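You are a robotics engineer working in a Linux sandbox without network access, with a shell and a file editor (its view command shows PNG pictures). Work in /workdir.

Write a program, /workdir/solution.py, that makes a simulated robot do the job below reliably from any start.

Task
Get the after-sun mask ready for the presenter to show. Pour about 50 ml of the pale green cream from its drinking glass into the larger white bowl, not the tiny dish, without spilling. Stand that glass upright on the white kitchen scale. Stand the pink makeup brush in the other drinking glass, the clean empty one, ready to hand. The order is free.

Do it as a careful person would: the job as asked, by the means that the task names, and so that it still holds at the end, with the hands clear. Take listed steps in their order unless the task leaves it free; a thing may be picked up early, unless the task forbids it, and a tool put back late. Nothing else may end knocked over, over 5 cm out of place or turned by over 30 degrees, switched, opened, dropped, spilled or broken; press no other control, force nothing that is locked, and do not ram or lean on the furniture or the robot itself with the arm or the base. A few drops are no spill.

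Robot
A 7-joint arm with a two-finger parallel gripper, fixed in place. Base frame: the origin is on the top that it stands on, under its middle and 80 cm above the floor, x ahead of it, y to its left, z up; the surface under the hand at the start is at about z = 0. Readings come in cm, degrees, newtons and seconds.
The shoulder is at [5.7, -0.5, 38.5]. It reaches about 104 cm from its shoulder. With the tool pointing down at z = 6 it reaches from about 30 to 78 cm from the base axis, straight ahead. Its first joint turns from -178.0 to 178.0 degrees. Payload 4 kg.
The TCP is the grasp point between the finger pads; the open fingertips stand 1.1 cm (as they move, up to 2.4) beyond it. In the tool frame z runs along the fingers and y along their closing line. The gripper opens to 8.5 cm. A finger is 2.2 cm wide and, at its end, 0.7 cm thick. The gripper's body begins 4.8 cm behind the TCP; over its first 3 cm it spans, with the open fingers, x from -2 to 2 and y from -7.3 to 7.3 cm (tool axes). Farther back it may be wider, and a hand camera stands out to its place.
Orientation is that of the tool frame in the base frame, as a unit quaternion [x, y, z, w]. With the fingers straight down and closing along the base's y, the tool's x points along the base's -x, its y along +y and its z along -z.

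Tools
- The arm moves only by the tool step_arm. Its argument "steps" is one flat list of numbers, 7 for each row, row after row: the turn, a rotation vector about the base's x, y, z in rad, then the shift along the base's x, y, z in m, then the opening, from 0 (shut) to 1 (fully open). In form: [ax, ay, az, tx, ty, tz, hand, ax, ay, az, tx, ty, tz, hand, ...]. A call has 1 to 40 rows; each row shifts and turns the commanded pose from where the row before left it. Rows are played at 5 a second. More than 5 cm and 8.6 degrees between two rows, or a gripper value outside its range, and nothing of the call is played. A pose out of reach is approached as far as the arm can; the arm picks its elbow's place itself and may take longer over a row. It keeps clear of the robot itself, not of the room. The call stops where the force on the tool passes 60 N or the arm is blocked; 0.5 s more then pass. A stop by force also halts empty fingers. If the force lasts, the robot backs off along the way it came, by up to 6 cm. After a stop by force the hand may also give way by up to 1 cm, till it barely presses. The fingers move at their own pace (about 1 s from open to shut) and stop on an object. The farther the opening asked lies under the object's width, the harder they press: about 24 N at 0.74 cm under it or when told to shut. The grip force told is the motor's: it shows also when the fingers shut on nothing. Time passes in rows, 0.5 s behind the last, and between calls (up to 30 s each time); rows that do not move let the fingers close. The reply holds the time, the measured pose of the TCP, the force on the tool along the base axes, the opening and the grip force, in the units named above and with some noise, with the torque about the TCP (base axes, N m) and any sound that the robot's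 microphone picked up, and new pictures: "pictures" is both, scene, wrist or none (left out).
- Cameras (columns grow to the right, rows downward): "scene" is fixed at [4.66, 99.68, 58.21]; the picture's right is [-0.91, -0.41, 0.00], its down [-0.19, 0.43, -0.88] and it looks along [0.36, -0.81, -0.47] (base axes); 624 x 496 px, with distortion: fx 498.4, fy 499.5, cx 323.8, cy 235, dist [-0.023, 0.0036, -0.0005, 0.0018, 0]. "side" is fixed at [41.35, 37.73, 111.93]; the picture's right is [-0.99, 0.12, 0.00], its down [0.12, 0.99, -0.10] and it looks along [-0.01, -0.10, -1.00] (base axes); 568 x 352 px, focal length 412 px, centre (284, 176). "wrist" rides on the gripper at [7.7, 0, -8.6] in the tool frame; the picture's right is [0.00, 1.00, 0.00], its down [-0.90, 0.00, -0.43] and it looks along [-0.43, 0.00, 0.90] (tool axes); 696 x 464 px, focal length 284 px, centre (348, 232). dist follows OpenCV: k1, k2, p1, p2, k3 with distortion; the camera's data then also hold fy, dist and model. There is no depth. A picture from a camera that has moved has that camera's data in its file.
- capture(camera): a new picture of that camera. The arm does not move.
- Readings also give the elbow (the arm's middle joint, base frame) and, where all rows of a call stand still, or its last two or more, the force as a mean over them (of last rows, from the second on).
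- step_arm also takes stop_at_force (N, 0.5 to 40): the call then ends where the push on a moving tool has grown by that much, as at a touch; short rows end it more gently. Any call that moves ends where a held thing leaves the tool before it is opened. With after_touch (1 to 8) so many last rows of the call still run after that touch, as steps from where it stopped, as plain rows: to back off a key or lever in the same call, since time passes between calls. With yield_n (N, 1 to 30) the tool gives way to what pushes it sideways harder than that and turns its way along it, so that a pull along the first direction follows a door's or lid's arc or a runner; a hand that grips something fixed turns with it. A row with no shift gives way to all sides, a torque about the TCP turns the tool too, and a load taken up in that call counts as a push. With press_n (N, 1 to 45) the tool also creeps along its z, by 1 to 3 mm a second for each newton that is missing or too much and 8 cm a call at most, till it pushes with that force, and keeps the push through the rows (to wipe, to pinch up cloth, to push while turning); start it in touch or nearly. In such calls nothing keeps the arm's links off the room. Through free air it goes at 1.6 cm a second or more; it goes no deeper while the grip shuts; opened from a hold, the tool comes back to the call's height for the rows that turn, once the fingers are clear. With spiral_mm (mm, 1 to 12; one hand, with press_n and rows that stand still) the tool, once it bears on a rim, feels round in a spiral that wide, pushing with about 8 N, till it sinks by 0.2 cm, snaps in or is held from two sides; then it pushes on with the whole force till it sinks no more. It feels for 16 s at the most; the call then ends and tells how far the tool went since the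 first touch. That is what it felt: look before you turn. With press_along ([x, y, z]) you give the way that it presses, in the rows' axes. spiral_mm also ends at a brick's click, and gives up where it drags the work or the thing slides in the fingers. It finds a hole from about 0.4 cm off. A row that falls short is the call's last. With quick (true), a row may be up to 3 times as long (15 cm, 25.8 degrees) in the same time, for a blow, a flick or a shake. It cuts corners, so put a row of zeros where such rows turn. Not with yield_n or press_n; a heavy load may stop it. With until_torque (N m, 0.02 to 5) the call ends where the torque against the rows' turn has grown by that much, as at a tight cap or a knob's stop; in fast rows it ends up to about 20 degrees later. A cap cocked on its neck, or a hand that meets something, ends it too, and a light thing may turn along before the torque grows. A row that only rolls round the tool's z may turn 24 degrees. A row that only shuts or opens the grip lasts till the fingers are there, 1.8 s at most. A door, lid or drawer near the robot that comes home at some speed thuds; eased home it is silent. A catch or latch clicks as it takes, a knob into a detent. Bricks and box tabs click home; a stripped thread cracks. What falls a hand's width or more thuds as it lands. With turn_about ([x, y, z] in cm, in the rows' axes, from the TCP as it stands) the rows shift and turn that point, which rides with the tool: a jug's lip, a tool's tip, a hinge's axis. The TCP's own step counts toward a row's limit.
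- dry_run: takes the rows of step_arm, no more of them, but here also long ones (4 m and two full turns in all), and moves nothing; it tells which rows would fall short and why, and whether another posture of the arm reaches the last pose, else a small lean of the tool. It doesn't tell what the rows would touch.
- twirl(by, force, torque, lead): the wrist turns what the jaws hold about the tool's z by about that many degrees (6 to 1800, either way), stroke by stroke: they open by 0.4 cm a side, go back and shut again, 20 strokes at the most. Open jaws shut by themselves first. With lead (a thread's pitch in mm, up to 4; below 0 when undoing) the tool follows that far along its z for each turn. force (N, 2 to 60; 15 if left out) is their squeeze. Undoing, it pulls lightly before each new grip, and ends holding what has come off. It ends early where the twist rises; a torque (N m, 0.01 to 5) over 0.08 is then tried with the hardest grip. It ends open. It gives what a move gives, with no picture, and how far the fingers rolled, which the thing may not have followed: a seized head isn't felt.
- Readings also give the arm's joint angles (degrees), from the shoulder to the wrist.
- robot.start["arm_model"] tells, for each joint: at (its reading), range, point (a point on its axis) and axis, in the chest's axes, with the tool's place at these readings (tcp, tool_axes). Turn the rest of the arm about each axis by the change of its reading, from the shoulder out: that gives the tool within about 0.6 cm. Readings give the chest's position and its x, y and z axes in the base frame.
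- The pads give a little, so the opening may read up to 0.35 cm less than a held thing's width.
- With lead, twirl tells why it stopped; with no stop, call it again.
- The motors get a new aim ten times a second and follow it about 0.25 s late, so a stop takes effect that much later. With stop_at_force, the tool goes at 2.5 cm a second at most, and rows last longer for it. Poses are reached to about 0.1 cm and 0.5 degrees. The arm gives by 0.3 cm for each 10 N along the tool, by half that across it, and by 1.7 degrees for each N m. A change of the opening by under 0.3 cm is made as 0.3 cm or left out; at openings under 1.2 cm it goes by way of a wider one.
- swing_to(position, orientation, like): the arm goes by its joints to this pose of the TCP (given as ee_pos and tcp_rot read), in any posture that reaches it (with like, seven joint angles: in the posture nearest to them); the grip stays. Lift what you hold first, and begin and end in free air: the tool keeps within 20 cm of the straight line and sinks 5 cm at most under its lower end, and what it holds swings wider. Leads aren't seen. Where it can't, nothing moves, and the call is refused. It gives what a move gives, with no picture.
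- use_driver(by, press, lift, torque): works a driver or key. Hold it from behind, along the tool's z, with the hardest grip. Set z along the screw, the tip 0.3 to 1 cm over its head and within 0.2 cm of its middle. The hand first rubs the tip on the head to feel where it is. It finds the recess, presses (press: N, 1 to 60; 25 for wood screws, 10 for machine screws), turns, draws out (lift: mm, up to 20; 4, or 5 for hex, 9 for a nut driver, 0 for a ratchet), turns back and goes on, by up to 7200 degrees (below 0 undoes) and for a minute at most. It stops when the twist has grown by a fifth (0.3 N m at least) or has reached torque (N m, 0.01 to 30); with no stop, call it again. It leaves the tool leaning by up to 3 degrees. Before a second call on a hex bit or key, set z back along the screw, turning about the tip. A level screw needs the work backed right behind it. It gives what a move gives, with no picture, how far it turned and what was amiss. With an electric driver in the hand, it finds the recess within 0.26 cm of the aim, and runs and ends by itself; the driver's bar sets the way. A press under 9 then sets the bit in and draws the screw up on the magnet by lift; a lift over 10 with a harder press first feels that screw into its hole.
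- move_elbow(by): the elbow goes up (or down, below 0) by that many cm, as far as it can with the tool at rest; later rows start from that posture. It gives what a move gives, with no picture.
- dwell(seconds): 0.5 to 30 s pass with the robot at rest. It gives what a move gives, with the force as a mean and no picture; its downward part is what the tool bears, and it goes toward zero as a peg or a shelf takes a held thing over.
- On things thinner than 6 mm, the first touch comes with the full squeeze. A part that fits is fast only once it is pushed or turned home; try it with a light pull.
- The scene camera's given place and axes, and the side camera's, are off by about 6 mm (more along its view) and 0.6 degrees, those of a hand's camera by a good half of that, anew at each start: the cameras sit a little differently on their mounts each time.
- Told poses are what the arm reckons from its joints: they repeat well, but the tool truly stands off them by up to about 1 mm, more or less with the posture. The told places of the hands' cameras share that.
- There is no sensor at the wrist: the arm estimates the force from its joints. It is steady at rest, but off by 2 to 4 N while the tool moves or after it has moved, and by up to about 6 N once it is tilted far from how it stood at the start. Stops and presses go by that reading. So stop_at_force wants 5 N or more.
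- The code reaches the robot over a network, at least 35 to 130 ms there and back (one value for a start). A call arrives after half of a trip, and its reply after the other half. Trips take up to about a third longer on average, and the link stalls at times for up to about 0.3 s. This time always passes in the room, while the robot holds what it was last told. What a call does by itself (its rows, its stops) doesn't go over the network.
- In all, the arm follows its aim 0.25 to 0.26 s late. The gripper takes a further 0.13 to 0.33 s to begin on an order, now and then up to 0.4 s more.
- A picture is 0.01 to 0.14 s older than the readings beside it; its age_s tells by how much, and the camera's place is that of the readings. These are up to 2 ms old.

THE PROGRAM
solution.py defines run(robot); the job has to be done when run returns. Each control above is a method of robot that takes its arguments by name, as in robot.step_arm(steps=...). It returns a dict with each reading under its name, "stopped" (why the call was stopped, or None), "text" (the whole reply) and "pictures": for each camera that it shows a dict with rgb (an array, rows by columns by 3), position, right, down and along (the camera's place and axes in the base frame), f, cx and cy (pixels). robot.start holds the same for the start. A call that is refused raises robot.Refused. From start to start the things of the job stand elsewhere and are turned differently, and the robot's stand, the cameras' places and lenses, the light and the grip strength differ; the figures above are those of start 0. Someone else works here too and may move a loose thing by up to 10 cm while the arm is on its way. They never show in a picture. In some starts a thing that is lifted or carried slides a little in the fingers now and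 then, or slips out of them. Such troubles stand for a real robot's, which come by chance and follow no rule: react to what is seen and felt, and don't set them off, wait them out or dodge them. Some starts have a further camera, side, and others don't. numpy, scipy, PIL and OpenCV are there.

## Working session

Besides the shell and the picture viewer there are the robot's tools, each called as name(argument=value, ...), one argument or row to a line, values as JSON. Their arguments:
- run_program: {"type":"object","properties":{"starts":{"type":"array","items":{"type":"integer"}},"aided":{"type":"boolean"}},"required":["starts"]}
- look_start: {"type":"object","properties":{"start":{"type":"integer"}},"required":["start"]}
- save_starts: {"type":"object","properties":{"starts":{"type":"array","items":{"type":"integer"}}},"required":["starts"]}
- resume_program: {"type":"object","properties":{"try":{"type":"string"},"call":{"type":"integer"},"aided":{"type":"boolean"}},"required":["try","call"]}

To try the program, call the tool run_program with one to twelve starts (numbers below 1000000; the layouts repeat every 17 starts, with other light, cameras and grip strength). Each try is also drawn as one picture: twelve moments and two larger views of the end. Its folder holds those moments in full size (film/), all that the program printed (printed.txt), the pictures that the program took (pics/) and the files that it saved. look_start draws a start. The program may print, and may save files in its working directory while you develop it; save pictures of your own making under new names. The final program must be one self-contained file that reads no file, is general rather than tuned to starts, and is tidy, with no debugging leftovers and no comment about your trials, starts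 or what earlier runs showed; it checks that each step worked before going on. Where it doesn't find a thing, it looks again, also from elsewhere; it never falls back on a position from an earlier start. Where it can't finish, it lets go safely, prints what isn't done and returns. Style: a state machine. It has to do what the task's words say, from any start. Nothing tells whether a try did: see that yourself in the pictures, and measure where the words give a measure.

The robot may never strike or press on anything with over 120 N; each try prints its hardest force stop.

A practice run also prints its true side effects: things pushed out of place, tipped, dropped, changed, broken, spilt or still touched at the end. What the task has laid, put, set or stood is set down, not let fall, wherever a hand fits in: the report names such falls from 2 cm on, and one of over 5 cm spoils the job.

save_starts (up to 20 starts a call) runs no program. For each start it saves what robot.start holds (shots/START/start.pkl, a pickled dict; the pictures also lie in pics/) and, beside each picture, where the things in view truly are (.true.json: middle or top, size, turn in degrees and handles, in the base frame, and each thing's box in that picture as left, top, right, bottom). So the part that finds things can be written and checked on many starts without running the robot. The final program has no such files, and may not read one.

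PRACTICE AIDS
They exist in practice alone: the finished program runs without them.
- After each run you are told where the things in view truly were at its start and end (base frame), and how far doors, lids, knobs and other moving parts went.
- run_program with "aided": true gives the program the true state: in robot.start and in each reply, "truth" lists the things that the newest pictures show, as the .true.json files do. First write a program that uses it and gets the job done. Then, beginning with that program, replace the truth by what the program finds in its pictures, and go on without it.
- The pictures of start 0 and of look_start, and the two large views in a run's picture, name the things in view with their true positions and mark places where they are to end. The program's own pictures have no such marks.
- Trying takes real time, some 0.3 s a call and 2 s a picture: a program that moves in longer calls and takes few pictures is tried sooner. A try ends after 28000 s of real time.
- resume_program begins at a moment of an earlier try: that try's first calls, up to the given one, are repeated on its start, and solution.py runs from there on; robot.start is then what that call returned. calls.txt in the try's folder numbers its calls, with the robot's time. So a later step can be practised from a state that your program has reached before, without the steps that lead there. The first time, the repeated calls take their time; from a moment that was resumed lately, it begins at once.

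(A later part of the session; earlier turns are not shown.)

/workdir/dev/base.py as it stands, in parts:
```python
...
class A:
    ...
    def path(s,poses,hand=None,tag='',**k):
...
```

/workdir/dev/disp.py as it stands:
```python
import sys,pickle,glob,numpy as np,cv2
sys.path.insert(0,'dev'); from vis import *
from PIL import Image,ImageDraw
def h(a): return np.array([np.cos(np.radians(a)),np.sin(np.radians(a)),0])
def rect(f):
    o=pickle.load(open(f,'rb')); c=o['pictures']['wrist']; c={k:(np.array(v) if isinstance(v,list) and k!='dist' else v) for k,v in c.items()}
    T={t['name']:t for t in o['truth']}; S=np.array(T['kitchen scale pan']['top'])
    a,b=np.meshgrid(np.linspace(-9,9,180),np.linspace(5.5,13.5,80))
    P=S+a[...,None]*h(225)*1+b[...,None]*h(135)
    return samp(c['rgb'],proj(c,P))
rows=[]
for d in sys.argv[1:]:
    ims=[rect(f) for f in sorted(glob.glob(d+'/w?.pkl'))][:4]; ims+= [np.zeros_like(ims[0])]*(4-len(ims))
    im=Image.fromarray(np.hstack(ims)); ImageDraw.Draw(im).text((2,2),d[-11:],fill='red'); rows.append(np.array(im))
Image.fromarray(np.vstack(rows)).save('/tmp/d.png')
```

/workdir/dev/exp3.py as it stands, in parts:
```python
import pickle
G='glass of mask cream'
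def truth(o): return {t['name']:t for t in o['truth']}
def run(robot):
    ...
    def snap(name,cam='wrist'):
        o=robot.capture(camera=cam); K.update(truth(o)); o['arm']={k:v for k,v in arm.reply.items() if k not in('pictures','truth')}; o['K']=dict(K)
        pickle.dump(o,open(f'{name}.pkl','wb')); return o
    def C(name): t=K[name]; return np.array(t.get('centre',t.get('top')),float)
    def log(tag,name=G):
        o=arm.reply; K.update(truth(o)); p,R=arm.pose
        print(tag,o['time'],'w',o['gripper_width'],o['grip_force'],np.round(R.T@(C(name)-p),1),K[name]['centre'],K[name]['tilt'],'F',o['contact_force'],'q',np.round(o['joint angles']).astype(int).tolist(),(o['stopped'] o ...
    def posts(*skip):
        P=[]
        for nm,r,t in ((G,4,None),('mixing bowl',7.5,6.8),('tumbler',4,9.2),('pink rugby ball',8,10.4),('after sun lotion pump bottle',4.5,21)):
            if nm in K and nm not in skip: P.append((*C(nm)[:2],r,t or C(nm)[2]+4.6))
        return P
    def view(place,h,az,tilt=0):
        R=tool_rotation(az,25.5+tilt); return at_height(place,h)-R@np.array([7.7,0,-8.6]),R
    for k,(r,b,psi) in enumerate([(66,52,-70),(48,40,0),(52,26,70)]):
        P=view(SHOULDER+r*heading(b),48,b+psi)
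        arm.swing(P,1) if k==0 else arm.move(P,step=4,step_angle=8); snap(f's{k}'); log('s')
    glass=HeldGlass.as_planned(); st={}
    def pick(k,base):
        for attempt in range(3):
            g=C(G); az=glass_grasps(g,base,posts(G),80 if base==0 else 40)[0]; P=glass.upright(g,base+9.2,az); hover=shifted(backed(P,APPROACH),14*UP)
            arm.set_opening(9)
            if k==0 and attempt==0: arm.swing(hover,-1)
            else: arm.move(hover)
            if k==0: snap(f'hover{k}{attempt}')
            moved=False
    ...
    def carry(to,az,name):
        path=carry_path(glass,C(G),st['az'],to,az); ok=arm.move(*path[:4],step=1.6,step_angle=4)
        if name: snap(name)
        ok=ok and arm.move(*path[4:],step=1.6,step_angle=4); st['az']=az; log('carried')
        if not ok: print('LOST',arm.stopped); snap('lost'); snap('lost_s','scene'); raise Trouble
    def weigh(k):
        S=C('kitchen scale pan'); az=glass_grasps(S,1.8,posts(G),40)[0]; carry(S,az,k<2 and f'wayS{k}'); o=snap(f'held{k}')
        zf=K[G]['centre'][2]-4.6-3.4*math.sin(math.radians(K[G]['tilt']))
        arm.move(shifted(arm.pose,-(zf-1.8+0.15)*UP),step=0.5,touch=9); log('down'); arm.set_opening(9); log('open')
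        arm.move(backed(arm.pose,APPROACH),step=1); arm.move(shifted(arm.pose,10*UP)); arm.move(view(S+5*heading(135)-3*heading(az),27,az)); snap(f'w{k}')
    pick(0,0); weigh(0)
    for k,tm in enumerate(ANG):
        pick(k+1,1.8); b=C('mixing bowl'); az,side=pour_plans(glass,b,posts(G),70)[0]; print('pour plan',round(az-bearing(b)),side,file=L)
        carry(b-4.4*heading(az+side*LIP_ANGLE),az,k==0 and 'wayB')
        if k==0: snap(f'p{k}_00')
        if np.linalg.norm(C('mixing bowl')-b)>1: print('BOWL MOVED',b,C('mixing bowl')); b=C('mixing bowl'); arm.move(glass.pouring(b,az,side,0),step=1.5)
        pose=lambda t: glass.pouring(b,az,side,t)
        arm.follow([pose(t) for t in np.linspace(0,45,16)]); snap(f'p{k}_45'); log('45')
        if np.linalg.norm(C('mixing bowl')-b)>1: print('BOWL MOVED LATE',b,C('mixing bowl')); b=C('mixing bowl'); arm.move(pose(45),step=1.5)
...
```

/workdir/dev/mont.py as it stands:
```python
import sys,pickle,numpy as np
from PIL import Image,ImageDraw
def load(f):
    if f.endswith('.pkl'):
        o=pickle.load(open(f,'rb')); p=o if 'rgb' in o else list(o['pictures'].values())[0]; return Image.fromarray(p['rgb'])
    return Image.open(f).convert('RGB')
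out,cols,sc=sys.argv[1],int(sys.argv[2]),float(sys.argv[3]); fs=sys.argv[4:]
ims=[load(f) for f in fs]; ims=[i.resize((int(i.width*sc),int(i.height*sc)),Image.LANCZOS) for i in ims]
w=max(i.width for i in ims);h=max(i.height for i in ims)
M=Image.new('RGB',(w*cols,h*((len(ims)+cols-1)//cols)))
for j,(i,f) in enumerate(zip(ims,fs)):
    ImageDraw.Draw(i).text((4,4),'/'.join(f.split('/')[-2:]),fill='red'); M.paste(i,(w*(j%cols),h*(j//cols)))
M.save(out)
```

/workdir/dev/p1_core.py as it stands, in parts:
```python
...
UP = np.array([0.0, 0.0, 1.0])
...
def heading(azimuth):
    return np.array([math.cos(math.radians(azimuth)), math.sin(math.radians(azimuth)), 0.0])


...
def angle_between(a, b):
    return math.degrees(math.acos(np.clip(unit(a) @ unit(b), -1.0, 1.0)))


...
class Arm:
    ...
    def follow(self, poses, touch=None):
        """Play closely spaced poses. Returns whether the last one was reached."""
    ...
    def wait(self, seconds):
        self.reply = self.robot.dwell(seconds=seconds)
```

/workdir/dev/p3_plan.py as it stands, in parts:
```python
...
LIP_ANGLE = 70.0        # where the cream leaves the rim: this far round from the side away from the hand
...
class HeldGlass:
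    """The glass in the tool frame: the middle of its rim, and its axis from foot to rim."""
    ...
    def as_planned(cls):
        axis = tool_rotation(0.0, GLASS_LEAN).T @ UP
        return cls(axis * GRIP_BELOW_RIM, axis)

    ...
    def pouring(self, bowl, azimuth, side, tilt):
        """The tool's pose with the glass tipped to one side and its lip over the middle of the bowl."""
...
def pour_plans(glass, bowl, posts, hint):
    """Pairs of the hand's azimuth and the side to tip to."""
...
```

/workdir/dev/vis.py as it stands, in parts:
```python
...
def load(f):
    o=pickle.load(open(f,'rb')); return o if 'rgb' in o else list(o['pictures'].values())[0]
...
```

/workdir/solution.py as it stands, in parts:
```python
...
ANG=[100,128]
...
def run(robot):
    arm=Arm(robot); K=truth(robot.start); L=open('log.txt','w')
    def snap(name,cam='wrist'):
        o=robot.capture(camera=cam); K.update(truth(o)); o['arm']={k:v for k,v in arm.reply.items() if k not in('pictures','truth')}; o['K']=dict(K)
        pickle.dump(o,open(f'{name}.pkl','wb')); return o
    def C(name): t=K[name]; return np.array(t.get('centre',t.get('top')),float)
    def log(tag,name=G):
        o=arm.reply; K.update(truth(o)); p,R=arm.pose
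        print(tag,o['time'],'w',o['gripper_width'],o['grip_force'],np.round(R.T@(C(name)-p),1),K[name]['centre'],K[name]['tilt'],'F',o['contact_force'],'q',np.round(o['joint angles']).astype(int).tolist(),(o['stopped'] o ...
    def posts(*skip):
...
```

View /tmp/m.png

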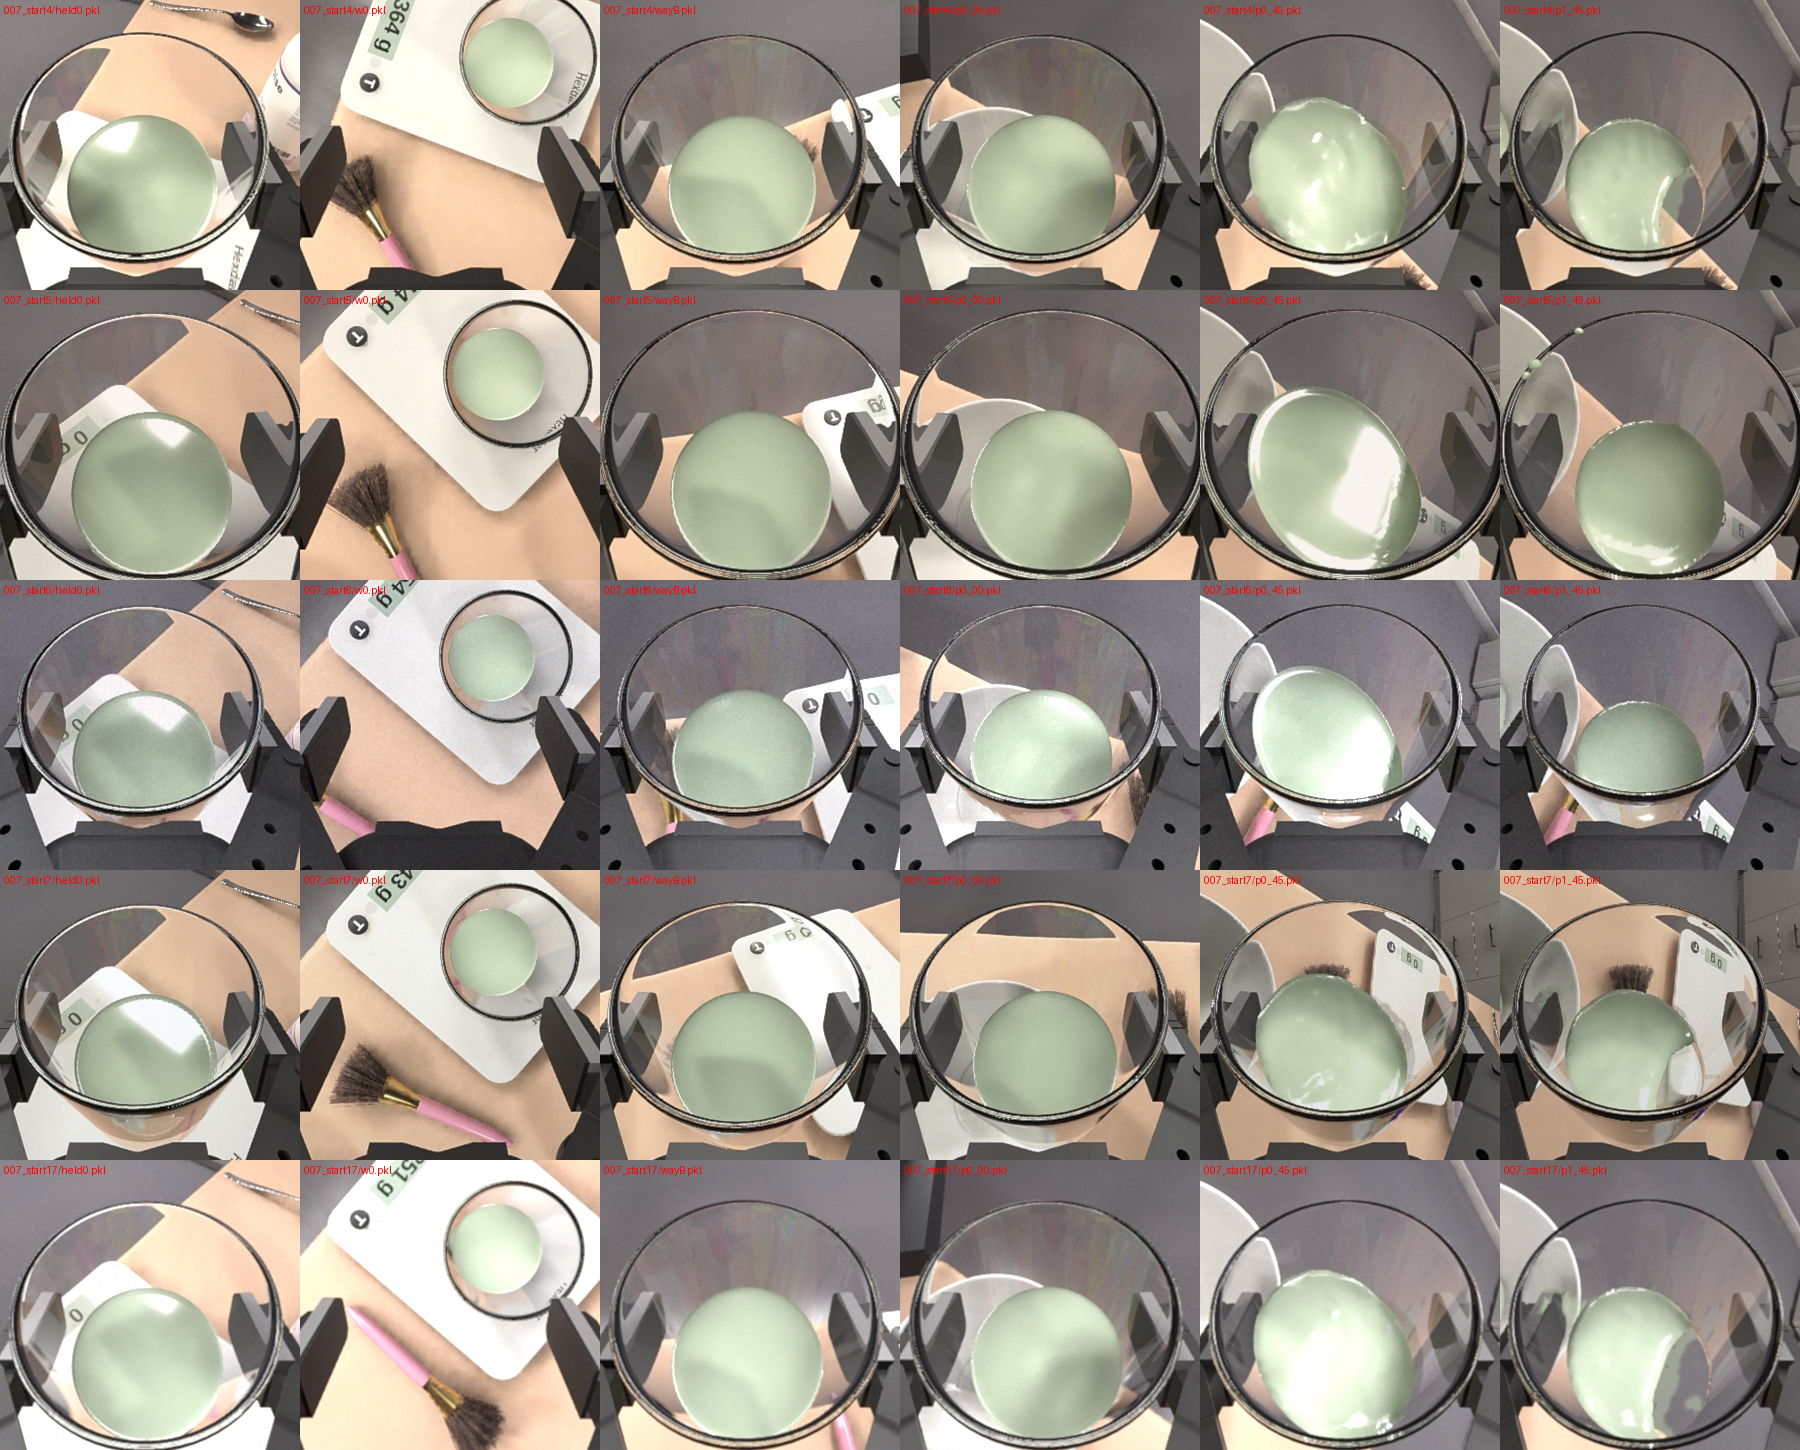

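```bash
cd /workdir; sed -n 36,52p runs/007_start6/calls.txt; grep -n "" runs/007_start6/log.txt | sed -n 16,22p | cut -c1-150
python3 - <<'E'
s=open('dev/exp3.py').read()
a=s.index("    for k,(r,b,psi)"); b=s.index("    glass=HeldGlass")
s=s[:a]+s[b:]
s=s[:s.index("    pick(0,0); weigh(0)")]
s+='''    K.update(pickle.load(open(REF,'rb'))['K']); K.update(truth(robot.start))
    for k,tm in enumerate(ANG):
        b=C('mixing bowl'); az,side=pour_plans(glass,b,posts(G),70)[0]
        if k: pick(k+2,1.8); carry(b-4.4*heading(az+side*LIP_ANGLE),az,None)
        st['az']=az
        pose=lambda t: glass.pouring(b,az,side,t)
        arm.follow([pose(t) for t in np.linspace(0,45,16)]); snap(f'p{k}_45')
        first=60 if tm<90 else 75
        arm.follow([pose(t) for t in np.arange(48,first+1,3)])
        arm.follow([pose(t) for t in np.arange(first+1,tm+.1,1)]); log(f'TILT{tm}')
        if k==0:
            snap('p0_t0'); arm.wait(3); snap('p0_t3'); arm.wait(4)
        else: arm.wait(7)
        snap(f'p{k}_1'); log('waited')
        arm.follow([pose(t) for t in np.linspace(tm,0,int(tm/2.5))[1:]]); log('back')
        weigh(k+2)
'''
open('dev/exp4.py','w').write(s)
E
python3 - <<'E'
import pickle
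K=pickle.load(open('/workdir/runs/007_start6/p0_00.pkl','rb'))['K']
K={k:{a:b for a,b in v.items() if a in('name','centre','top','tilt','yaw')} for k,v in K.items() if k in('glass of mask cream','mixing bowl','tumbler','pink rugby ball','after sun lotion pump bottle','kitchen scale pan')}
s=open('/workdir/dev/exp4.py').read().replace("pickle.load(open(REF,'rb'))['K']",repr(K)); open('/workdir/dev/exp4.py','w').write(s)
E
(cat dev/p1_core.py dev/p3_plan.py; echo "ANG=[72,96,104,112]"; cat dev/exp4.py) > solution.py
```

```text
36 74.4 s step_arm
37 74.5 s capture
38 77.5 s step_arm
39 77.5 s capture
40 81.4 s step_arm
41 81.5 s capture
42 84.1 s step_arm
43 84.2 s capture
44 89.8 s step_arm
45 97.3 s dwell
46 97.4 s capture
47 105.8 s step_arm
48 109.0 s step_arm
49 109.0 s capture
50 112.0 s step_arm
51 112.1 s capture
52 116.3 s step_arm
16:lift 71.2 w 7.72 21.4 [-1.2 -0.   0.7] [53.1, 48.7, 15.1] 0 F [-0.5, 0.5, -4.1] q [6, 67, -30, 94, 85, -33, -18] 
17:pour plan 110 1
18:carried 77.5 w 7.68 21.7 [-1.2 -0.1  0.9] [30.3, 31.0, 15.0] 1 F [0.6, 0.4, -4.9] q [14, 67, -17, 80, 154, -85, -31] 
19:45 81.4 w 7.68 20.6 [-1.2 -0.1  0.8] [31.6, 32.7, 16.3] 44 F [0.7, 0.8, -3.8] q [-3, 61, -31, 102, 150, -56, 11] 
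20:75 84.1 w 7.68 20.9 [-1.2  0.   0.8] [31.5, 32.3, 15.5] 74 F [-0.1, -0.1, -2.8] q [-20, 72, -44, 113, 150, -37, 44] 
21:TILT100 89.8 w 7.68 21.1 [-1.2  0.   0.8] [30.4, 31.1, 15.1] 99 F [1.1, -0.4, -4.3] q [-31, 86, -47, 117, 152, -33, 75] 
22:waited 97.3 w 7.68 21.1 [-1.2  0.   0.8] [30.4, 31.1, 15.1] 99 F [1.2, -0.3, -4.2] q [-31, 86, -47, 117, 152, -33, 75] 
```

resume_program(
  try="runs/007_start6",
  call=38,
  aided=true,
)

```text
start 6: the program crashed; ended at 114 s after 19 calls; force stops 0; side effects: bowl tipped; bowl was pushed out of place; cream cup was dropped, not set down; picture: runs/008_start6/film.png
truly, at the start (base frame, cm): glass of mask cream middle [30.2, 10.4, 4.6], turned -34.0 degrees; mixing bowl middle [27.8, 27.5, 3.4], turned -42.0 degrees; kitchen scale pan top [53.2, 48.6, 1.8], turned -135.0 degrees; makeup brush middle [38.0, 35.6, 1.6], turned 140.0 degrees; tumbler middle [65.7, 31.6, 4.6], turned 12.0 degrees; pink rugby ball middle [68.0, 13.1, 5.2], turned -132.0 degrees; red badminton racket middle [57.6, -7.0, 1.0], turned -131.0 degrees; blue badminton racket middle [42.1, -16.0, 1.5], turned 65.0 degrees
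truly, at the end (base frame, cm): glass of mask cream middle [32.3, 32.7, 6.0], turned 26.0 degrees; mixing bowl middle [30.3, 30.3, 4.8], turned -42.0 degrees; kitchen scale pan top [53.2, 48.6, 1.8], turned -135.0 degrees; makeup brush middle [38.0, 35.6, 1.6], turned 140.0 degrees; tumbler middle [65.7, 31.6, 4.6], turned 12.0 degrees; kitchen scale middle [52.0, 49.9, 0.9], turned -135.0 degrees; kitchen scale tare button middle [42.0, 52.1, 1.9], slid to -0.0 (shut 0.0, open 0.2); after sun lotion pump bottle pump middle [70.7, 52.3, 19.8], slid to -0.0 (shut 0.0, open 1.3); after sun lotion pump bottle middle [70.0, 51.6, 8.9], turned -135.0 degrees; dip dish middle [81.3, 47.4, 1.5], turned -135.0 degrees; spoon middle [73.9, 72.5, 0.9], turned -47.0 degrees; pink rugby ball middle [68.0, 13.1, 5.2], turned -132.0 degrees
truly, parts that move: after sun lotion pump bottle pump slides from 0 (shut) to 13 (open) mm: -0 at the start, -0 to -0 on the way, -0 at the end; kitchen scale tare button slides from 0 (shut) to 2 (open) mm: -0 at the start, -0 to -0 on the way, -0 at the end; body mask box lid turns from 0 (shut) to 170 (open) degrees: -0 at the start, -0 to -0 on the way, -0 at the end; touchpad slides from 0 (shut) to 1 (open) mm: -0 at the start, -0 to -0 on the way, -0 at the end; ctrl key slides from 0 (shut) to 1 (open) mm: -0 at the start, -0 to -0 on the way, -0 at the end; fn key slides from 0 (shut) to 1 (open) mm: -0 at the start, -0 to -0 on the way, -0 at the end
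Traceback (most recent call last):
  File "solution.py", line 428, in run
    if k: pick(k+2,1.8); carry(b-4.4*heading(az+side*LIP_ANGLE),az,None)
          ~~~~^^^^^^^^^
  File "solution.py", line 398, in pick
    g=C(G); az=glass_grasps(g,base,posts(G),80 if base==0 else 40)[0]; P=glass.upright(g,base+9.2,az); hover=shifted(backed(P,APPROACH),14*UP)
               ~~~~~~~~~~~~~~~~~~~~~~~~~~~~~~~~~~~~~~~~~~~~~~~~~~~^^^
IndexError: list index out of range
```

```bash
cd /workdir; sed -i 's/arm=Arm(robot); K=/arm=Arm(robot); arm.opening=0.0; K=/' dev/exp4.py; (cat dev/p1_core.py dev/p3_plan.py; echo "ANG=[72,96,104,112]"; cat dev/exp4.py) > solution.py
```

```text
(no output)
```

resume_program(
  try="runs/007_start6",
  call=38,
  aided=true,
)

```text
start 6: the program ran to its end; ended at 318 s after 95 calls; force stops 0; side effects: none; picture: runs/009_start6/film.png
truly, at the start (base frame, cm): glass of mask cream middle [30.2, 10.4, 4.6], turned -34.0 degrees; mixing bowl middle [27.8, 27.5, 3.4], turned -42.0 degrees; kitchen scale pan top [53.2, 48.6, 1.8], turned -135.0 degrees; makeup brush middle [38.0, 35.6, 1.6], turned 140.0 degrees; tumbler middle [65.7, 31.6, 4.6], turned 12.0 degrees; pink rugby ball middle [68.0, 13.1, 5.2], turned -132.0 degrees; red badminton racket middle [57.6, -7.0, 1.0], turned -131.0 degrees; blue badminton racket middle [42.1, -16.0, 1.5], turned 65.0 degrees
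truly, at the end (base frame, cm): glass of mask cream middle [53.1, 48.7, 6.4], turned -43.0 degrees; mixing bowl middle [27.8, 27.5, 3.4], turned -42.0 degrees; kitchen scale pan top [53.2, 48.6, 1.8], turned -135.0 degrees; makeup brush middle [38.0, 35.6, 1.6], turned 140.0 degrees; tumbler middle [65.7, 31.6, 4.6], turned 12.0 degrees; kitchen scale middle [52.0, 49.9, 0.9], turned -135.0 degrees; kitchen scale tare button middle [42.0, 52.1, 1.9], slid to -0.0 (shut 0.0, open 0.2); after sun lotion pump bottle pump middle [70.7, 52.3, 19.8], slid to -0.0 (shut 0.0, open 1.3); after sun lotion pump bottle middle [70.0, 51.6, 8.9], turned -135.0 degrees; dip dish middle [81.3, 47.4, 1.5], turned -135.0 degrees; spoon middle [73.9, 72.5, 0.9], turned -47.0 degrees; pink rugby ball middle [68.0, 13.1, 5.2], turned -132.0 degrees
truly, parts that move: kitchen scale tare button slides from 0 (shut) to 2 (open) mm: -0 at the start, -0 to -0 on the way, -0 at the end; after sun lotion pump bottle pump slides from 0 (shut) to 13 (open) mm: -0 at the start, -0 to -0 on the way, -0 at the end; touchpad slides from 0 (shut) to 1 (open) mm: -0 at the start, -0 to -0 on the way, -0 at the end; ctrl key slides from 0 (shut) to 1 (open) mm: -0 at the start, -0 to -0 on the way, -0 at the end; fn key slides from 0 (shut) to 1 (open) mm: -0 at the start, -0 to -0 on the way, -0 at the end
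```

```bash
cd /workdir; python3 dev/disp.py runs/009_start6; python3 dev/mont.py /tmp/m.png 4 0.5 runs/009_start6/p0_{45,t0,t3,1}.pkl runs/009_start6/p{1,2,3}_1.pkl /tmp/d.png
```

```text
(no output)
```

View /tmp/m.png

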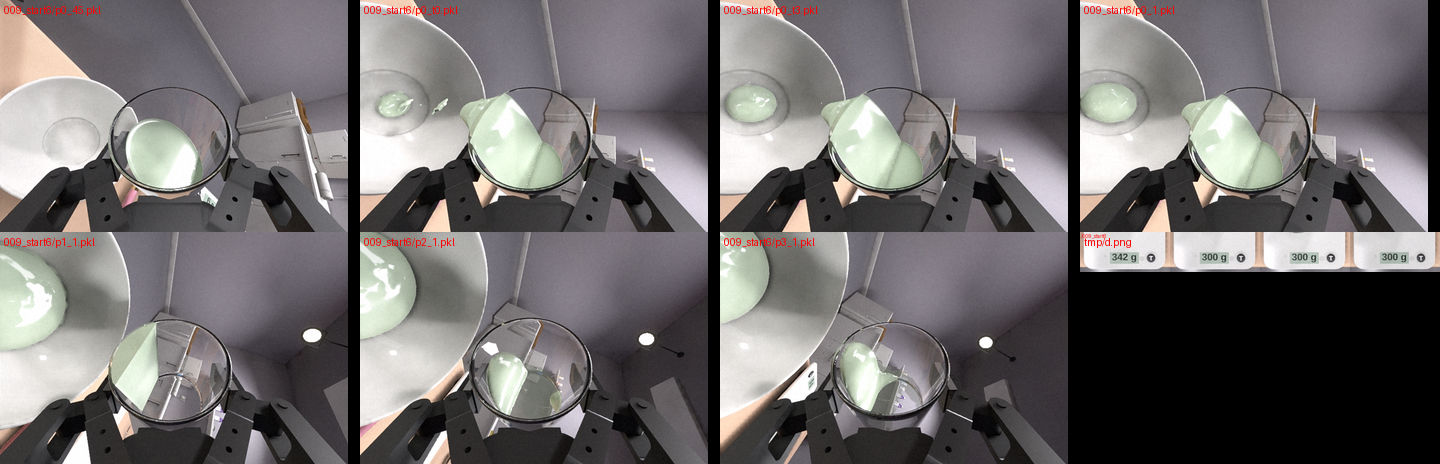

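```bash
cd /workdir; (cat dev/p1_core.py dev/p3_plan.py; echo "ANG=[79,82,85,118]"; cat dev/exp4.py) > solution.py
```

```text
(no output)
```

resume_program(
  try="runs/007_start6",
  call=38,
  aided=true,
)

```text
start 6: the program ran to its end; ended at 317 s after 96 calls; force stops 0; side effects: none; picture: runs/010_start6/film.png
truly, at the start (base frame, cm): glass of mask cream middle [30.2, 10.4, 4.6], turned -34.0 degrees; mixing bowl middle [27.8, 27.5, 3.4], turned -42.0 degrees; kitchen scale pan top [53.2, 48.6, 1.8], turned -135.0 degrees; makeup brush middle [38.0, 35.6, 1.6], turned 140.0 degrees; tumbler middle [65.7, 31.6, 4.6], turned 12.0 degrees; pink rugby ball middle [68.0, 13.1, 5.2], turned -132.0 degrees; red badminton racket middle [57.6, -7.0, 1.0], turned -131.0 degrees; blue badminton racket middle [42.1, -16.0, 1.5], turned 65.0 degrees
truly, at the end (base frame, cm): glass of mask cream middle [53.2, 48.8, 6.4], turned -43.0 degrees; mixing bowl middle [27.8, 27.5, 3.4], turned -42.0 degrees; kitchen scale pan top [53.2, 48.6, 1.8], turned -135.0 degrees; makeup brush middle [38.0, 35.6, 1.6], turned 140.0 degrees; tumbler middle [65.7, 31.6, 4.6], turned 12.0 degrees; kitchen scale middle [52.0, 49.9, 0.9], turned -135.0 degrees; kitchen scale tare button middle [42.0, 52.1, 1.9], slid to -0.0 (shut 0.0, open 0.2); after sun lotion pump bottle pump middle [70.7, 52.3, 19.8], slid to -0.0 (shut 0.0, open 1.3); after sun lotion pump bottle middle [70.0, 51.6, 8.9], turned -135.0 degrees; dip dish middle [81.3, 47.4, 1.5], turned -135.0 degrees; spoon middle [73.9, 72.5, 0.9], turned -47.0 degrees; pink rugby ball middle [68.0, 13.1, 5.2], turned -132.0 degrees
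truly, parts that move: kitchen scale tare button slides from 0 (shut) to 2 (open) mm: -0 at the start, -0 to -0 on the way, -0 at the end; after sun lotion pump bottle pump slides from 0 (shut) to 13 (open) mm: -0 at the start, -0 to -0 on the way, -0 at the end; touchpad slides from 0 (shut) to 1 (open) mm: -0 at the start, -0 to -0 on the way, -0 at the end; ctrl key slides from 0 (shut) to 1 (open) mm: -0 at the start, -0 to -0 on the way, -0 at the end; fn key slides from 0 (shut) to 1 (open) mm: -0 at the start, -0 to -0 on the way, -0 at the end
```

```bash
cd /workdir; python3 dev/disp.py runs/010_start6; python3 dev/mont.py /tmp/m.png 4 0.5 runs/010_start6/p0_{45,t0,t3,1}.pkl runs/010_start6/p{1,2,3}_1.pkl /tmp/d.png; grep waited runs/010_start6/log.txt runs/009_start6/log.txt | cut -c1-110
```

```text
runs/010_start6/log.txt:waited 95.6 w 7.68 21.0 [-1.1 -0.1  0.9] [31.1, 32.2, 15.1] 76 F [0.9, 0.1, -3.5] q [-
runs/010_start6/log.txt:waited 157.6 w 7.56 21.3 [-1.2  0.1  0.7] [31.2, 32.0, 15.0] 82 F [0.2, -0.4, -3.4] q 
runs/010_start6/log.txt:waited 221.5 w 7.72 21.6 [-2.9 -0.   1. ] [32.5, 32.9, 14.8] 87 F [1.1, -0.6, -3.3] q 
runs/010_start6/log.txt:waited 288.6 w 7.56 22.1 [-1.2  0.   0.7] [29.4, 29.8, 16.1] 118 F [0.8, 0.3, -2.9] q 
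runs/009_start6/log.txt:waited 94.3 w 7.72 21.8 [-1.1  0.   0.7] [31.5, 32.3, 15.7] 72 F [0.4, -0.6, -2.1] q [
runs/009_start6/log.txt:waited 156.7 w 7.68 21.9 [-1.1  0.   0.7] [30.6, 31.2, 14.8] 96 F [-0.1, -0.6, -4.1] q
runs/009_start6/log.txt:waited 222.2 w 7.6 19.9 [-1.1 -0.   0.8] [30.1, 30.8, 15.2] 102 F [1.6, -0.1, -3.9] q 
runs/009_start6/log.txt:waited 289.9 w 7.56 22.2 [-1.4 -0.   0.7] [29.9, 30.3, 15.9] 113 F [0.8, -1.3, -2.9] q
```

View /tmp/m.png

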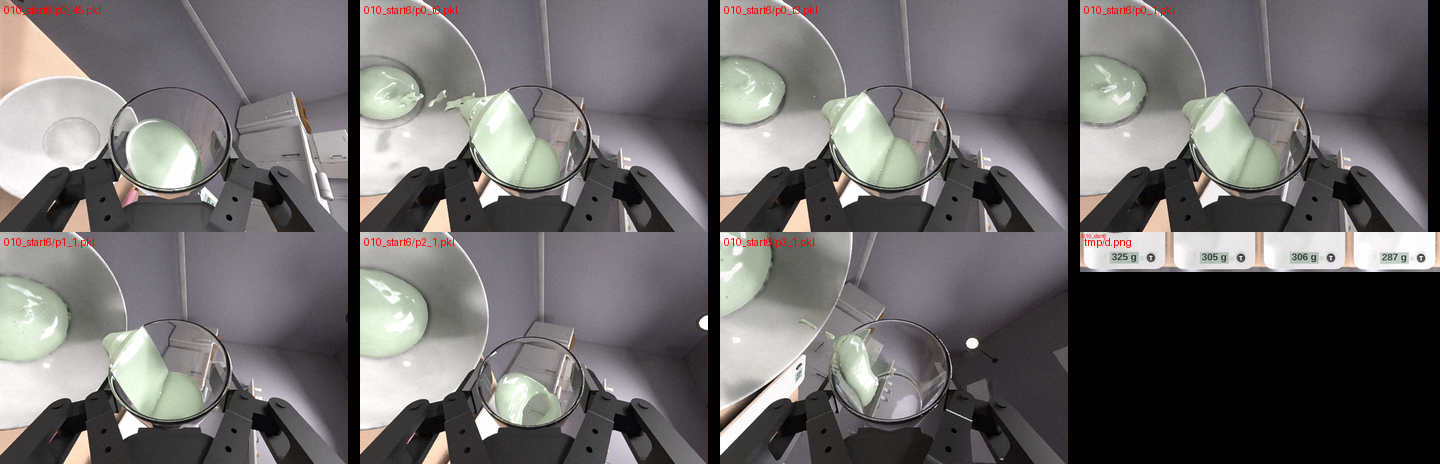

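```bash
cd /workdir; cut -c1-170 runs/010_start6/log.txt | sed -n '1,4p;20,34p'; python3 - <<'E'
import pickle,numpy as np,sys
sys.path.insert(0,'dev'); exec(open('dev/p1_core.py').read()); exec(open('dev/p3_plan.py').read())
g=HeldGlass.as_planned()
for r in ('010','009'):
  for n in ('p0_45','p0_1','p1_1','p2_1','p3_1'):
    o=pickle.load(open(f'runs/{r}_start6/{n}.pkl','rb')); a=o['arm']; R=Rotation.from_quat(a['tcp_rot']).as_matrix()
    t=o['K']['glass of mask cream']
    print(r,n,round(angle_between(R@g.axis,UP),1),t['tilt'],a['joint angles'],a['stopped'])
print(t); print(a['text'])
E
```

```text
TILT79 87.3 w 7.68 20.4 [-1.1 -0.1  0.9] [31.1, 32.2, 15.1] 76 F [0.8, 0.2, -3.6] q [-22, 75, -45, 114, 152, -35, 49] 
waited 95.6 w 7.68 21.0 [-1.1 -0.1  0.9] [31.1, 32.2, 15.1] 76 F [0.9, 0.1, -3.5] q [-22, 75, -45, 114, 152, -35, 49] 
back 102.3 w 7.6 19.6 [-1.1 -0.1  1. ] [30.1, 31.1, 15.0] 3 F [-1.2, 0.6, -5.3] q [15, 68, -15, 80, 153, -86, -30] 
carried 108.4 w 7.56 18.9 [-1.2 -0.   1.2] [53.2, 49.1, 14.8] 1 F [-0.1, -0.8, -2.8] q [6, 68, -31, 94, 86, -32, -18] 
pre4.5 189.8 w 8.52 0.1 [-1.2 -0.   5. ] [53.2, 48.8, 6.4] 0 F [0.8, -0.9, -0.1] q [3, 75, -28, 94, 85, -36, -10] 
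in 192.2 w 8.52 0.0 [-1.3 -0.1  0.7] [53.2, 48.9, 6.4] 0 F [-0.4, -0.3, 0.6] q [7, 78, -29, 89, 83, -35, -11] 
grasp 194.4 w 7.56 21.5 [-1.3 -0.1  0.7] [53.2, 48.9, 6.4] 0 F [-0.5, -0.5, 0.7] q [7, 78, -29, 89, 83, -35, -11] 
lift 196.8 w 7.72 22.2 [-2.9  0.   1. ] [53.1, 48.5, 13.4] 5 F [0.5, -0.7, -2.8] q [6, 67, -30, 94, 86, -33, -19] 
carried 202.9 w 7.72 21.9 [-2.9 -0.   1.1] [30.9, 30.8, 13.3] 5 F [2.8, 0.7, -3.8] q [14, 68, -17, 80, 154, -85, -31] 
TILT85 213.9 w 7.72 21.6 [-2.9 -0.   1. ] [32.5, 32.9, 14.8] 87 F [1.2, -0.5, -3.3] q [-26, 79, -47, 115, 153, -33, 55] 
waited 221.5 w 7.72 21.6 [-2.9 -0.   1. ] [32.5, 32.9, 14.8] 87 F [1.1, -0.6, -3.3] q [-26, 79, -47, 115, 153, -33, 55] 
back 228.7 w 7.72 21.9 [-2.9  0.   1. ] [30.9, 30.9, 13.4] 5 F [0.3, 0.2, -3.5] q [15, 67, -16, 80, 153, -85, -30] 
carried 235.0 w 7.72 21.7 [-2.9  0.   1.1] [53.3, 48.3, 13.3] 5 F [0.0, 0.0, -2.4] q [6, 67, -31, 94, 87, -32, -20] 
down 238.5 w 7.72 21.9 [-2.9 -0.   1. ] [53.2, 48.3, 6.7] 5 F [-0.6, -0.6, -2.3] q [6, 76, -29, 90, 84, -34, -13] 
open 239.8 w 8.52 0.1 [-3.3 -0.   1. ] [53.2, 48.1, 6.4] 0 F [-0.5, -0.8, -0.2] q [6, 76, -30, 90, 84, -34, -12] 
pre8 250.4 w 8.52 0.0 [-1.2  0.1  8.6] [53.2, 48.1, 6.4] 0 F [-0.6, -2.0, 1.5] q [-4, 74, -31, 98, 90, -35, -10] 
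pre4.5 251.8 w 8.52 0.0 [-1.3  0.   5. ] [53.2, 48.1, 6.4] 0 F [-0.9, 0.0, 0.4] q [0, 76, -32, 94, 87, -33, -10] 
in 254.2 w 8.52 0.1 [-1.2 -0.   0.7] [53.2, 48.2, 6.4] 0 F [0.7, -0.8, -0.1] q [4, 79, -32, 90, 84, -31, -8] 
grasp 256.3 w 7.56 21.4 [-1.2 -0.   0.7] [53.2, 48.2, 6.4] 0 F [-0.4, -1.2, 0.3] q [4, 79, -32, 90, 84, -31, -8] 
010 p0_45 44.8 45 [-2.7, 60.7, -30.9, 101.6, 150.3, -56.1, 10.5] None
010 p0_1 78.8 76 [-22.2, 74.7, -45.3, 114.1, 151.5, -35.2, 48.6] None
010 p1_1 81.9 82 [-22.6, 75.7, -43.7, 114.5, 147.9, -35.5, 55.9] None
010 p2_1 85.0 87 [-25.7, 79.2, -47.1, 115.2, 153.4, -32.6, 54.9] None
010 p3_1 117.9 118 [-37.2, 94.3, -46.1, 116.0, 153.0, -37.1, 95.3] None
009 p0_45 44.8 45 [-2.7, 60.7, -30.9, 101.6, 150.3, -56.1, 10.5] None
009 p0_1 72.1 72 [-18.3, 70.5, -42.8, 112.2, 150.1, -38.7, 41.2] None
009 p1_1 95.8 96 [-30.0, 84.6, -47.3, 116.4, 152.7, -32.0, 69.3] None
009 p2_1 103.9 102 [-33.2, 88.7, -47.4, 116.6, 153.0, -33.2, 78.7] None
009 p3_1 111.9 113 [-35.3, 91.4, -46.2, 116.6, 151.8, -35.6, 89.4] None
{'name': 'glass of mask cream', 'centre': [29.9, 30.3, 15.9], 'size': [8.0, 7.8, 9.2], 'yaw': -89.0, 'tilt': 113, 'foot_top_z': [9.4, 22.4]}
time: 289.9
ee_pos: [28.99, 29.08, 15.34]
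tcp_rot: [-0.313, 0.682, 0.66, 0.042]
contact_force: [0.8, -1.3, -2.9]
mean force: [1.02, -1.24, -2.93]
moment: [-0.22, 0.09, 0.25]
gripper_width: 7.56
grip_force: 22.2
joint angles: [-35.3, 91.4, -46.2, 116.6, 151.8, -35.6, 89.4]
elbow: [39.89, -24.89, 37.91]
chest position: [-0.01, 0.0, 38.48]
chest axes: [[1.0, 0.0, 0.0], [0.0, 1.0, 0.0], [0.0, 0.0, 1.0]]
```

```bash
cd /workdir; python3 dev/mont.py /tmp/m.png 4 0.68 runs/007_start17/s{0,1,2}.pkl runs/007_start17/hover00.pkl runs/007_start17/pre00_{8,4.5}.pkl runs/007_start17/{wayS0,held0,b_pre0_3.5,b_lift1,b_over0,b_over,b_mouth,b_end}.pkl runs/007_start8/{b_pre0_8,b_over}.pkl; python3 - <<'E'
import pickle,glob,numpy as np
for s in range(17):
    p=pickle.load(open(f'/workdir/shots/{s}/start.pkl','rb'))['pictures']['wrist']; print(s,p['rgb'].shape[:2],round(p['f']),p.get('model'),p.get('dist'),end=' | ')
print(list(p))
last=None
import os
for f in sorted(glob.glob('/workdir/runs/003_start0/*.pkl'),key=os.path.getmtime):
    o=pickle.load(open(f,'rb'))
    T={t['name']:t for t in o.get('truth',[])}
    if 'mixing bowl' in T and T['mixing bowl']['centre']!=last: last=T['mixing bowl']['centre']; print(f[-12:],last,o.get('arm',{}).get('ee_pos'))
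E
```

```text
0 (464, 696) 284 None None | 1 (464, 696) 284 None None | 2 (464, 696) 284 None None | 3 (464, 696) 284 None None | 4 (464, 696) 284 None None | 5 (464, 696) 284 None None | 6 (464, 696) 284 None None | 7 (464, 696) 284 None None | 8 (464, 696) 284 None None | 9 (464, 696) 284 None None | 10 (464, 696) 284 None None | 11 (464, 696) 284 None None | 12 (464, 696) 284 None None | 13 (464, 696) 284 None None | 14 (464, 696) 284 None None | 15 (464, 696) 284 None None | 16 (464, 696) 284 None None | ['position', 'right', 'down', 'along', 'f', 'cx', 'cy', 'age_s', 'rgb']
0/g_pre7.pkl [20.4, 25.4, 3.4] None
t0/p1_45.pkl [20.5, 19.5, 3.4] None
```

View /tmp/m.png

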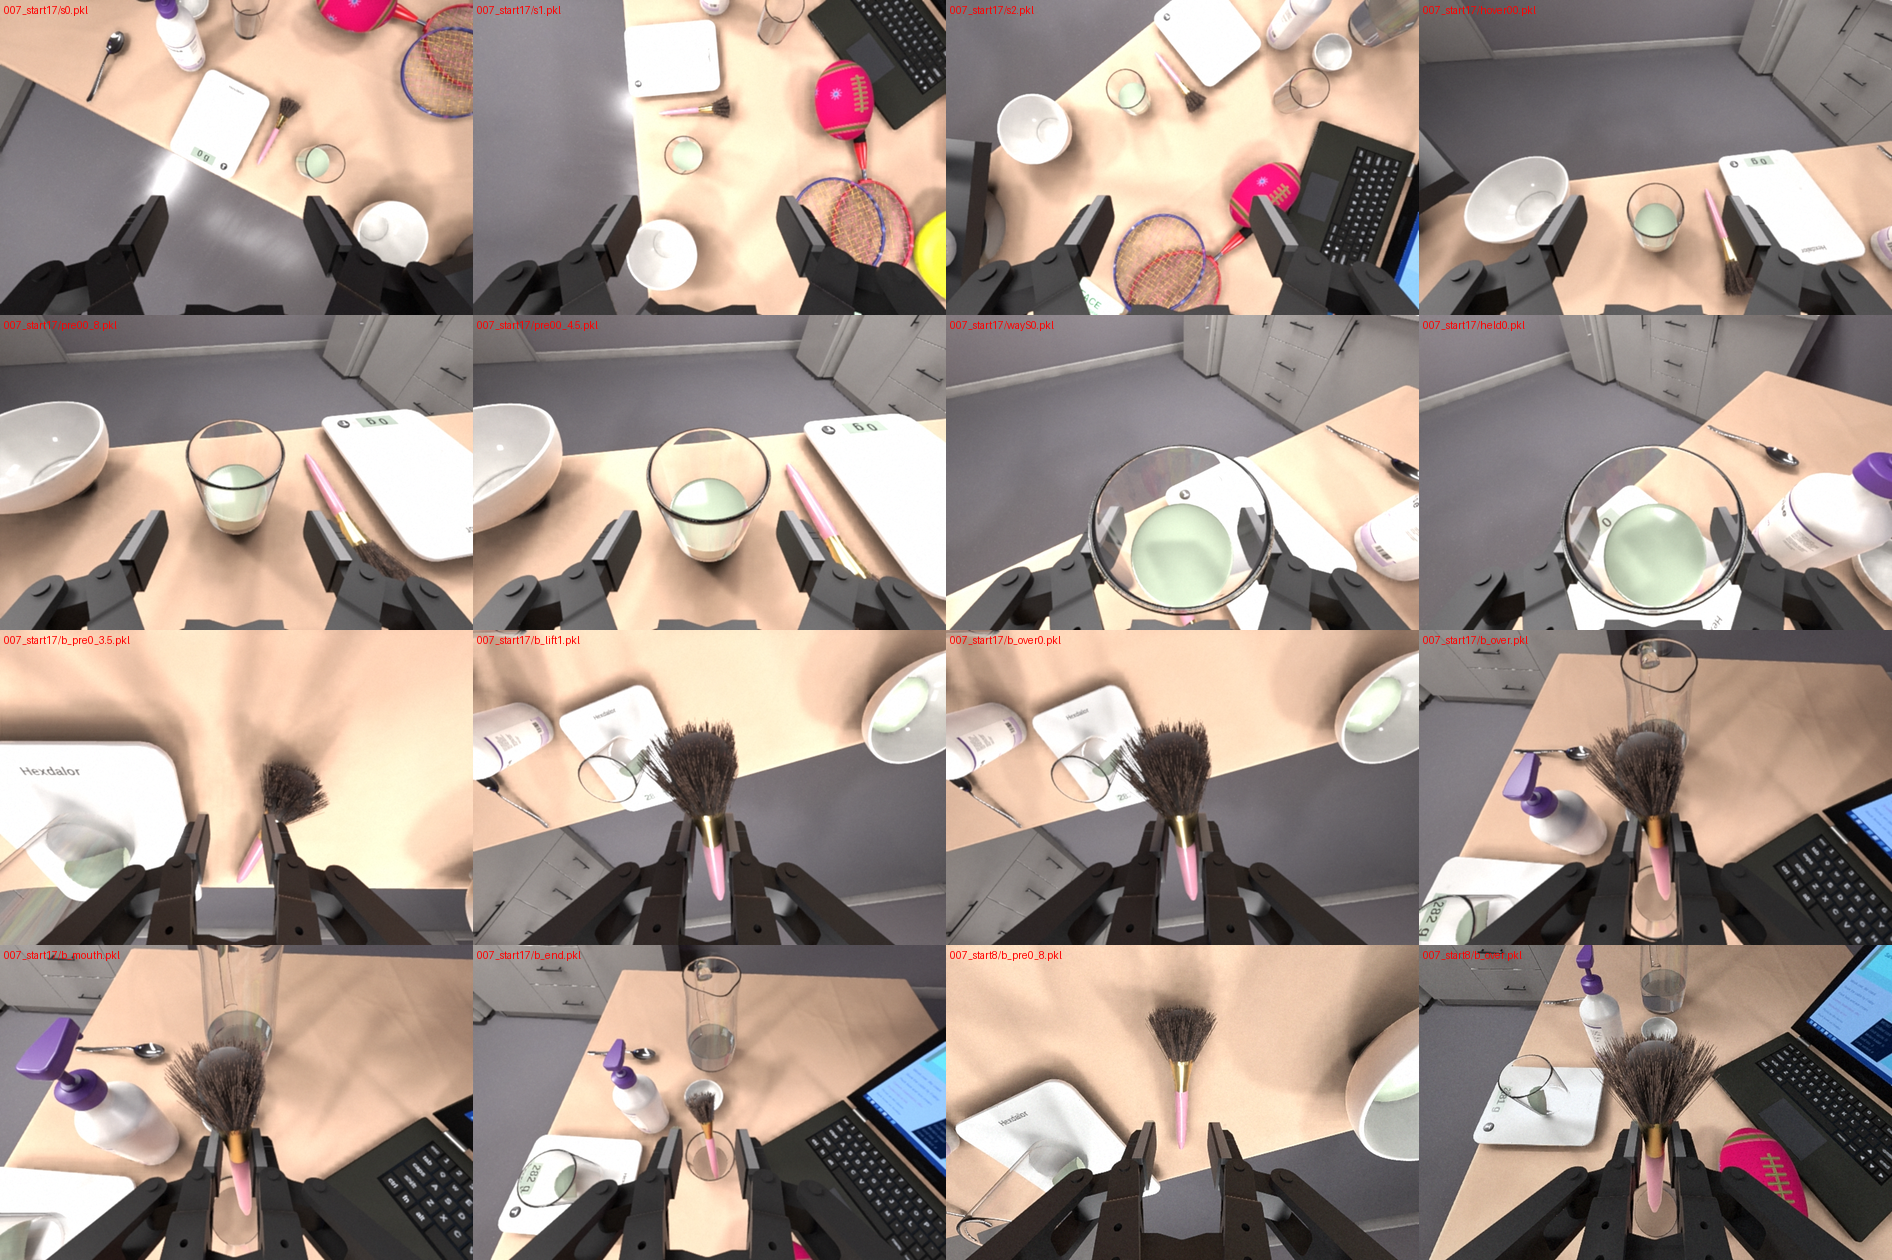

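```bash
cd /workdir; python3 - <<'E'
import pickle,glob,numpy as np
from scipy.spatial.transform import Rotation
for s in range(17):
    o=pickle.load(open(f'/workdir/shots/{s}/start.pkl','rb')); p=o['pictures']['wrist']; R=Rotation.from_quat(o['tcp_rot']).as_matrix()
    print(s,np.round(R.T@(np.array(p['position'])-o['ee_pos']),1),np.round(R.T@p['along'],2),round(p['f'],1),o['ee_pos'])
E
grep -E "^(blift|bover|brest|brush)" runs/007_start17/log.txt | cut -c1-150; grep -n "swing" runs/007_start17/calls.txt | tail -3
python3 dev/mont.py /tmp/m.png 3 0.8 runs/006_start1/b_{rest,open,back}.pkl
```

```text
0 [ 7.7  0.  -8.6] [-0.43  0.    0.9 ] 283.5 [54.23, 3.48, 31.21]
1 [ 7.7  0.  -8.6] [-0.43 -0.    0.9 ] 283.5 [29.43, 36.01, 36.01]
2 [ 7.7 -0.  -8.6] [-0.43 -0.    0.9 ] 283.5 [13.36, 43.18, 32.95]
3 [ 7.8  0.  -8.6] [-0.43  0.    0.9 ] 283.5 [13.77, 43.85, 31.05]
4 [ 7.7  0.  -8.6] [-0.43  0.    0.9 ] 283.5 [48.8, 23.96, 40.96]
5 [ 7.6  0.  -8.6] [-0.43  0.    0.9 ] 283.5 [45.9, 8.93, 37.17]
6 [ 7.7 -0.  -8.6] [-0.43 -0.    0.9 ] 283.5 [45.7, 4.95, 38.41]
7 [ 7.7 -0.  -8.6] [-0.43 -0.    0.9 ] 283.5 [30.58, 29.18, 36.36]
8 [ 7.7  0.  -8.6] [-0.43  0.    0.9 ] 283.5 [54.35, 0.43, 32.03]
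9 [ 7.7 -0.  -8.6] [-0.43 -0.    0.9 ] 283.5 [49.02, 8.66, 37.04]
10 [ 7.7  0.  -8.6] [-0.43  0.    0.9 ] 283.5 [53.96, -6.47, 35.56]
11 [ 7.7 -0.  -8.6] [-0.43  0.    0.9 ] 283.5 [17.35, 42.61, 36.61]
12 [ 7.7 -0.  -8.6] [-0.43  0.    0.9 ] 283.5 [38.08, 38.81, 33.53]
13 [ 7.7  0.  -8.6] [-0.43 -0.    0.9 ] 283.5 [29.88, 45.36, 30.58]
14 [ 7.7  0.  -8.6] [-0.43 -0.    0.9 ] 283.5 [54.4, -0.15, 31.91]
15 [ 7.7 -0.  -8.6] [-0.43  0.    0.9 ] 283.5 [44.85, 16.94, 34.48]
16 [ 7.7 -0.  -8.6] [-0.43 -0.    0.9 ] 283.5 [30.79, 34.19, 34.09]
brush lean 10
brush lean 10
blift 234.1 w 1.87 21.7 [-2.  -0.1  2.2] [45.5, 42.6, 25.2] 91 F [1.7, -0.7, -2.3] q [41, 40, 2, 74, -12, 64, -98] 
bover 234.1 w 1.87 21.7 [-2.  -0.1  2.2] [45.5, 42.6, 25.2] 91 F [1.7, -0.7, -2.3] q [41, 40, 2, 74, -12, 64, -98] 
bover 238.7 w 1.87 22.0 [-2.  -0.2  2.2] [79.2, 42.8, 21.8] 91 F [0.2, -1.3, -1.7] q [5, 65, -43, 64, 34, 14, 9] 
brest 245.0 w 1.87 21.7 [-2.  -0.2  2.2] [78.0, 41.3, 9.2] 91 F [1.1, 1.2, 1.6] q [5, 74, -35, 69, 36, -1, 10] 
85:85 207.7 s swing_to
87:87 212.6 s swing_to
96:96 222.0 s swing_to
```

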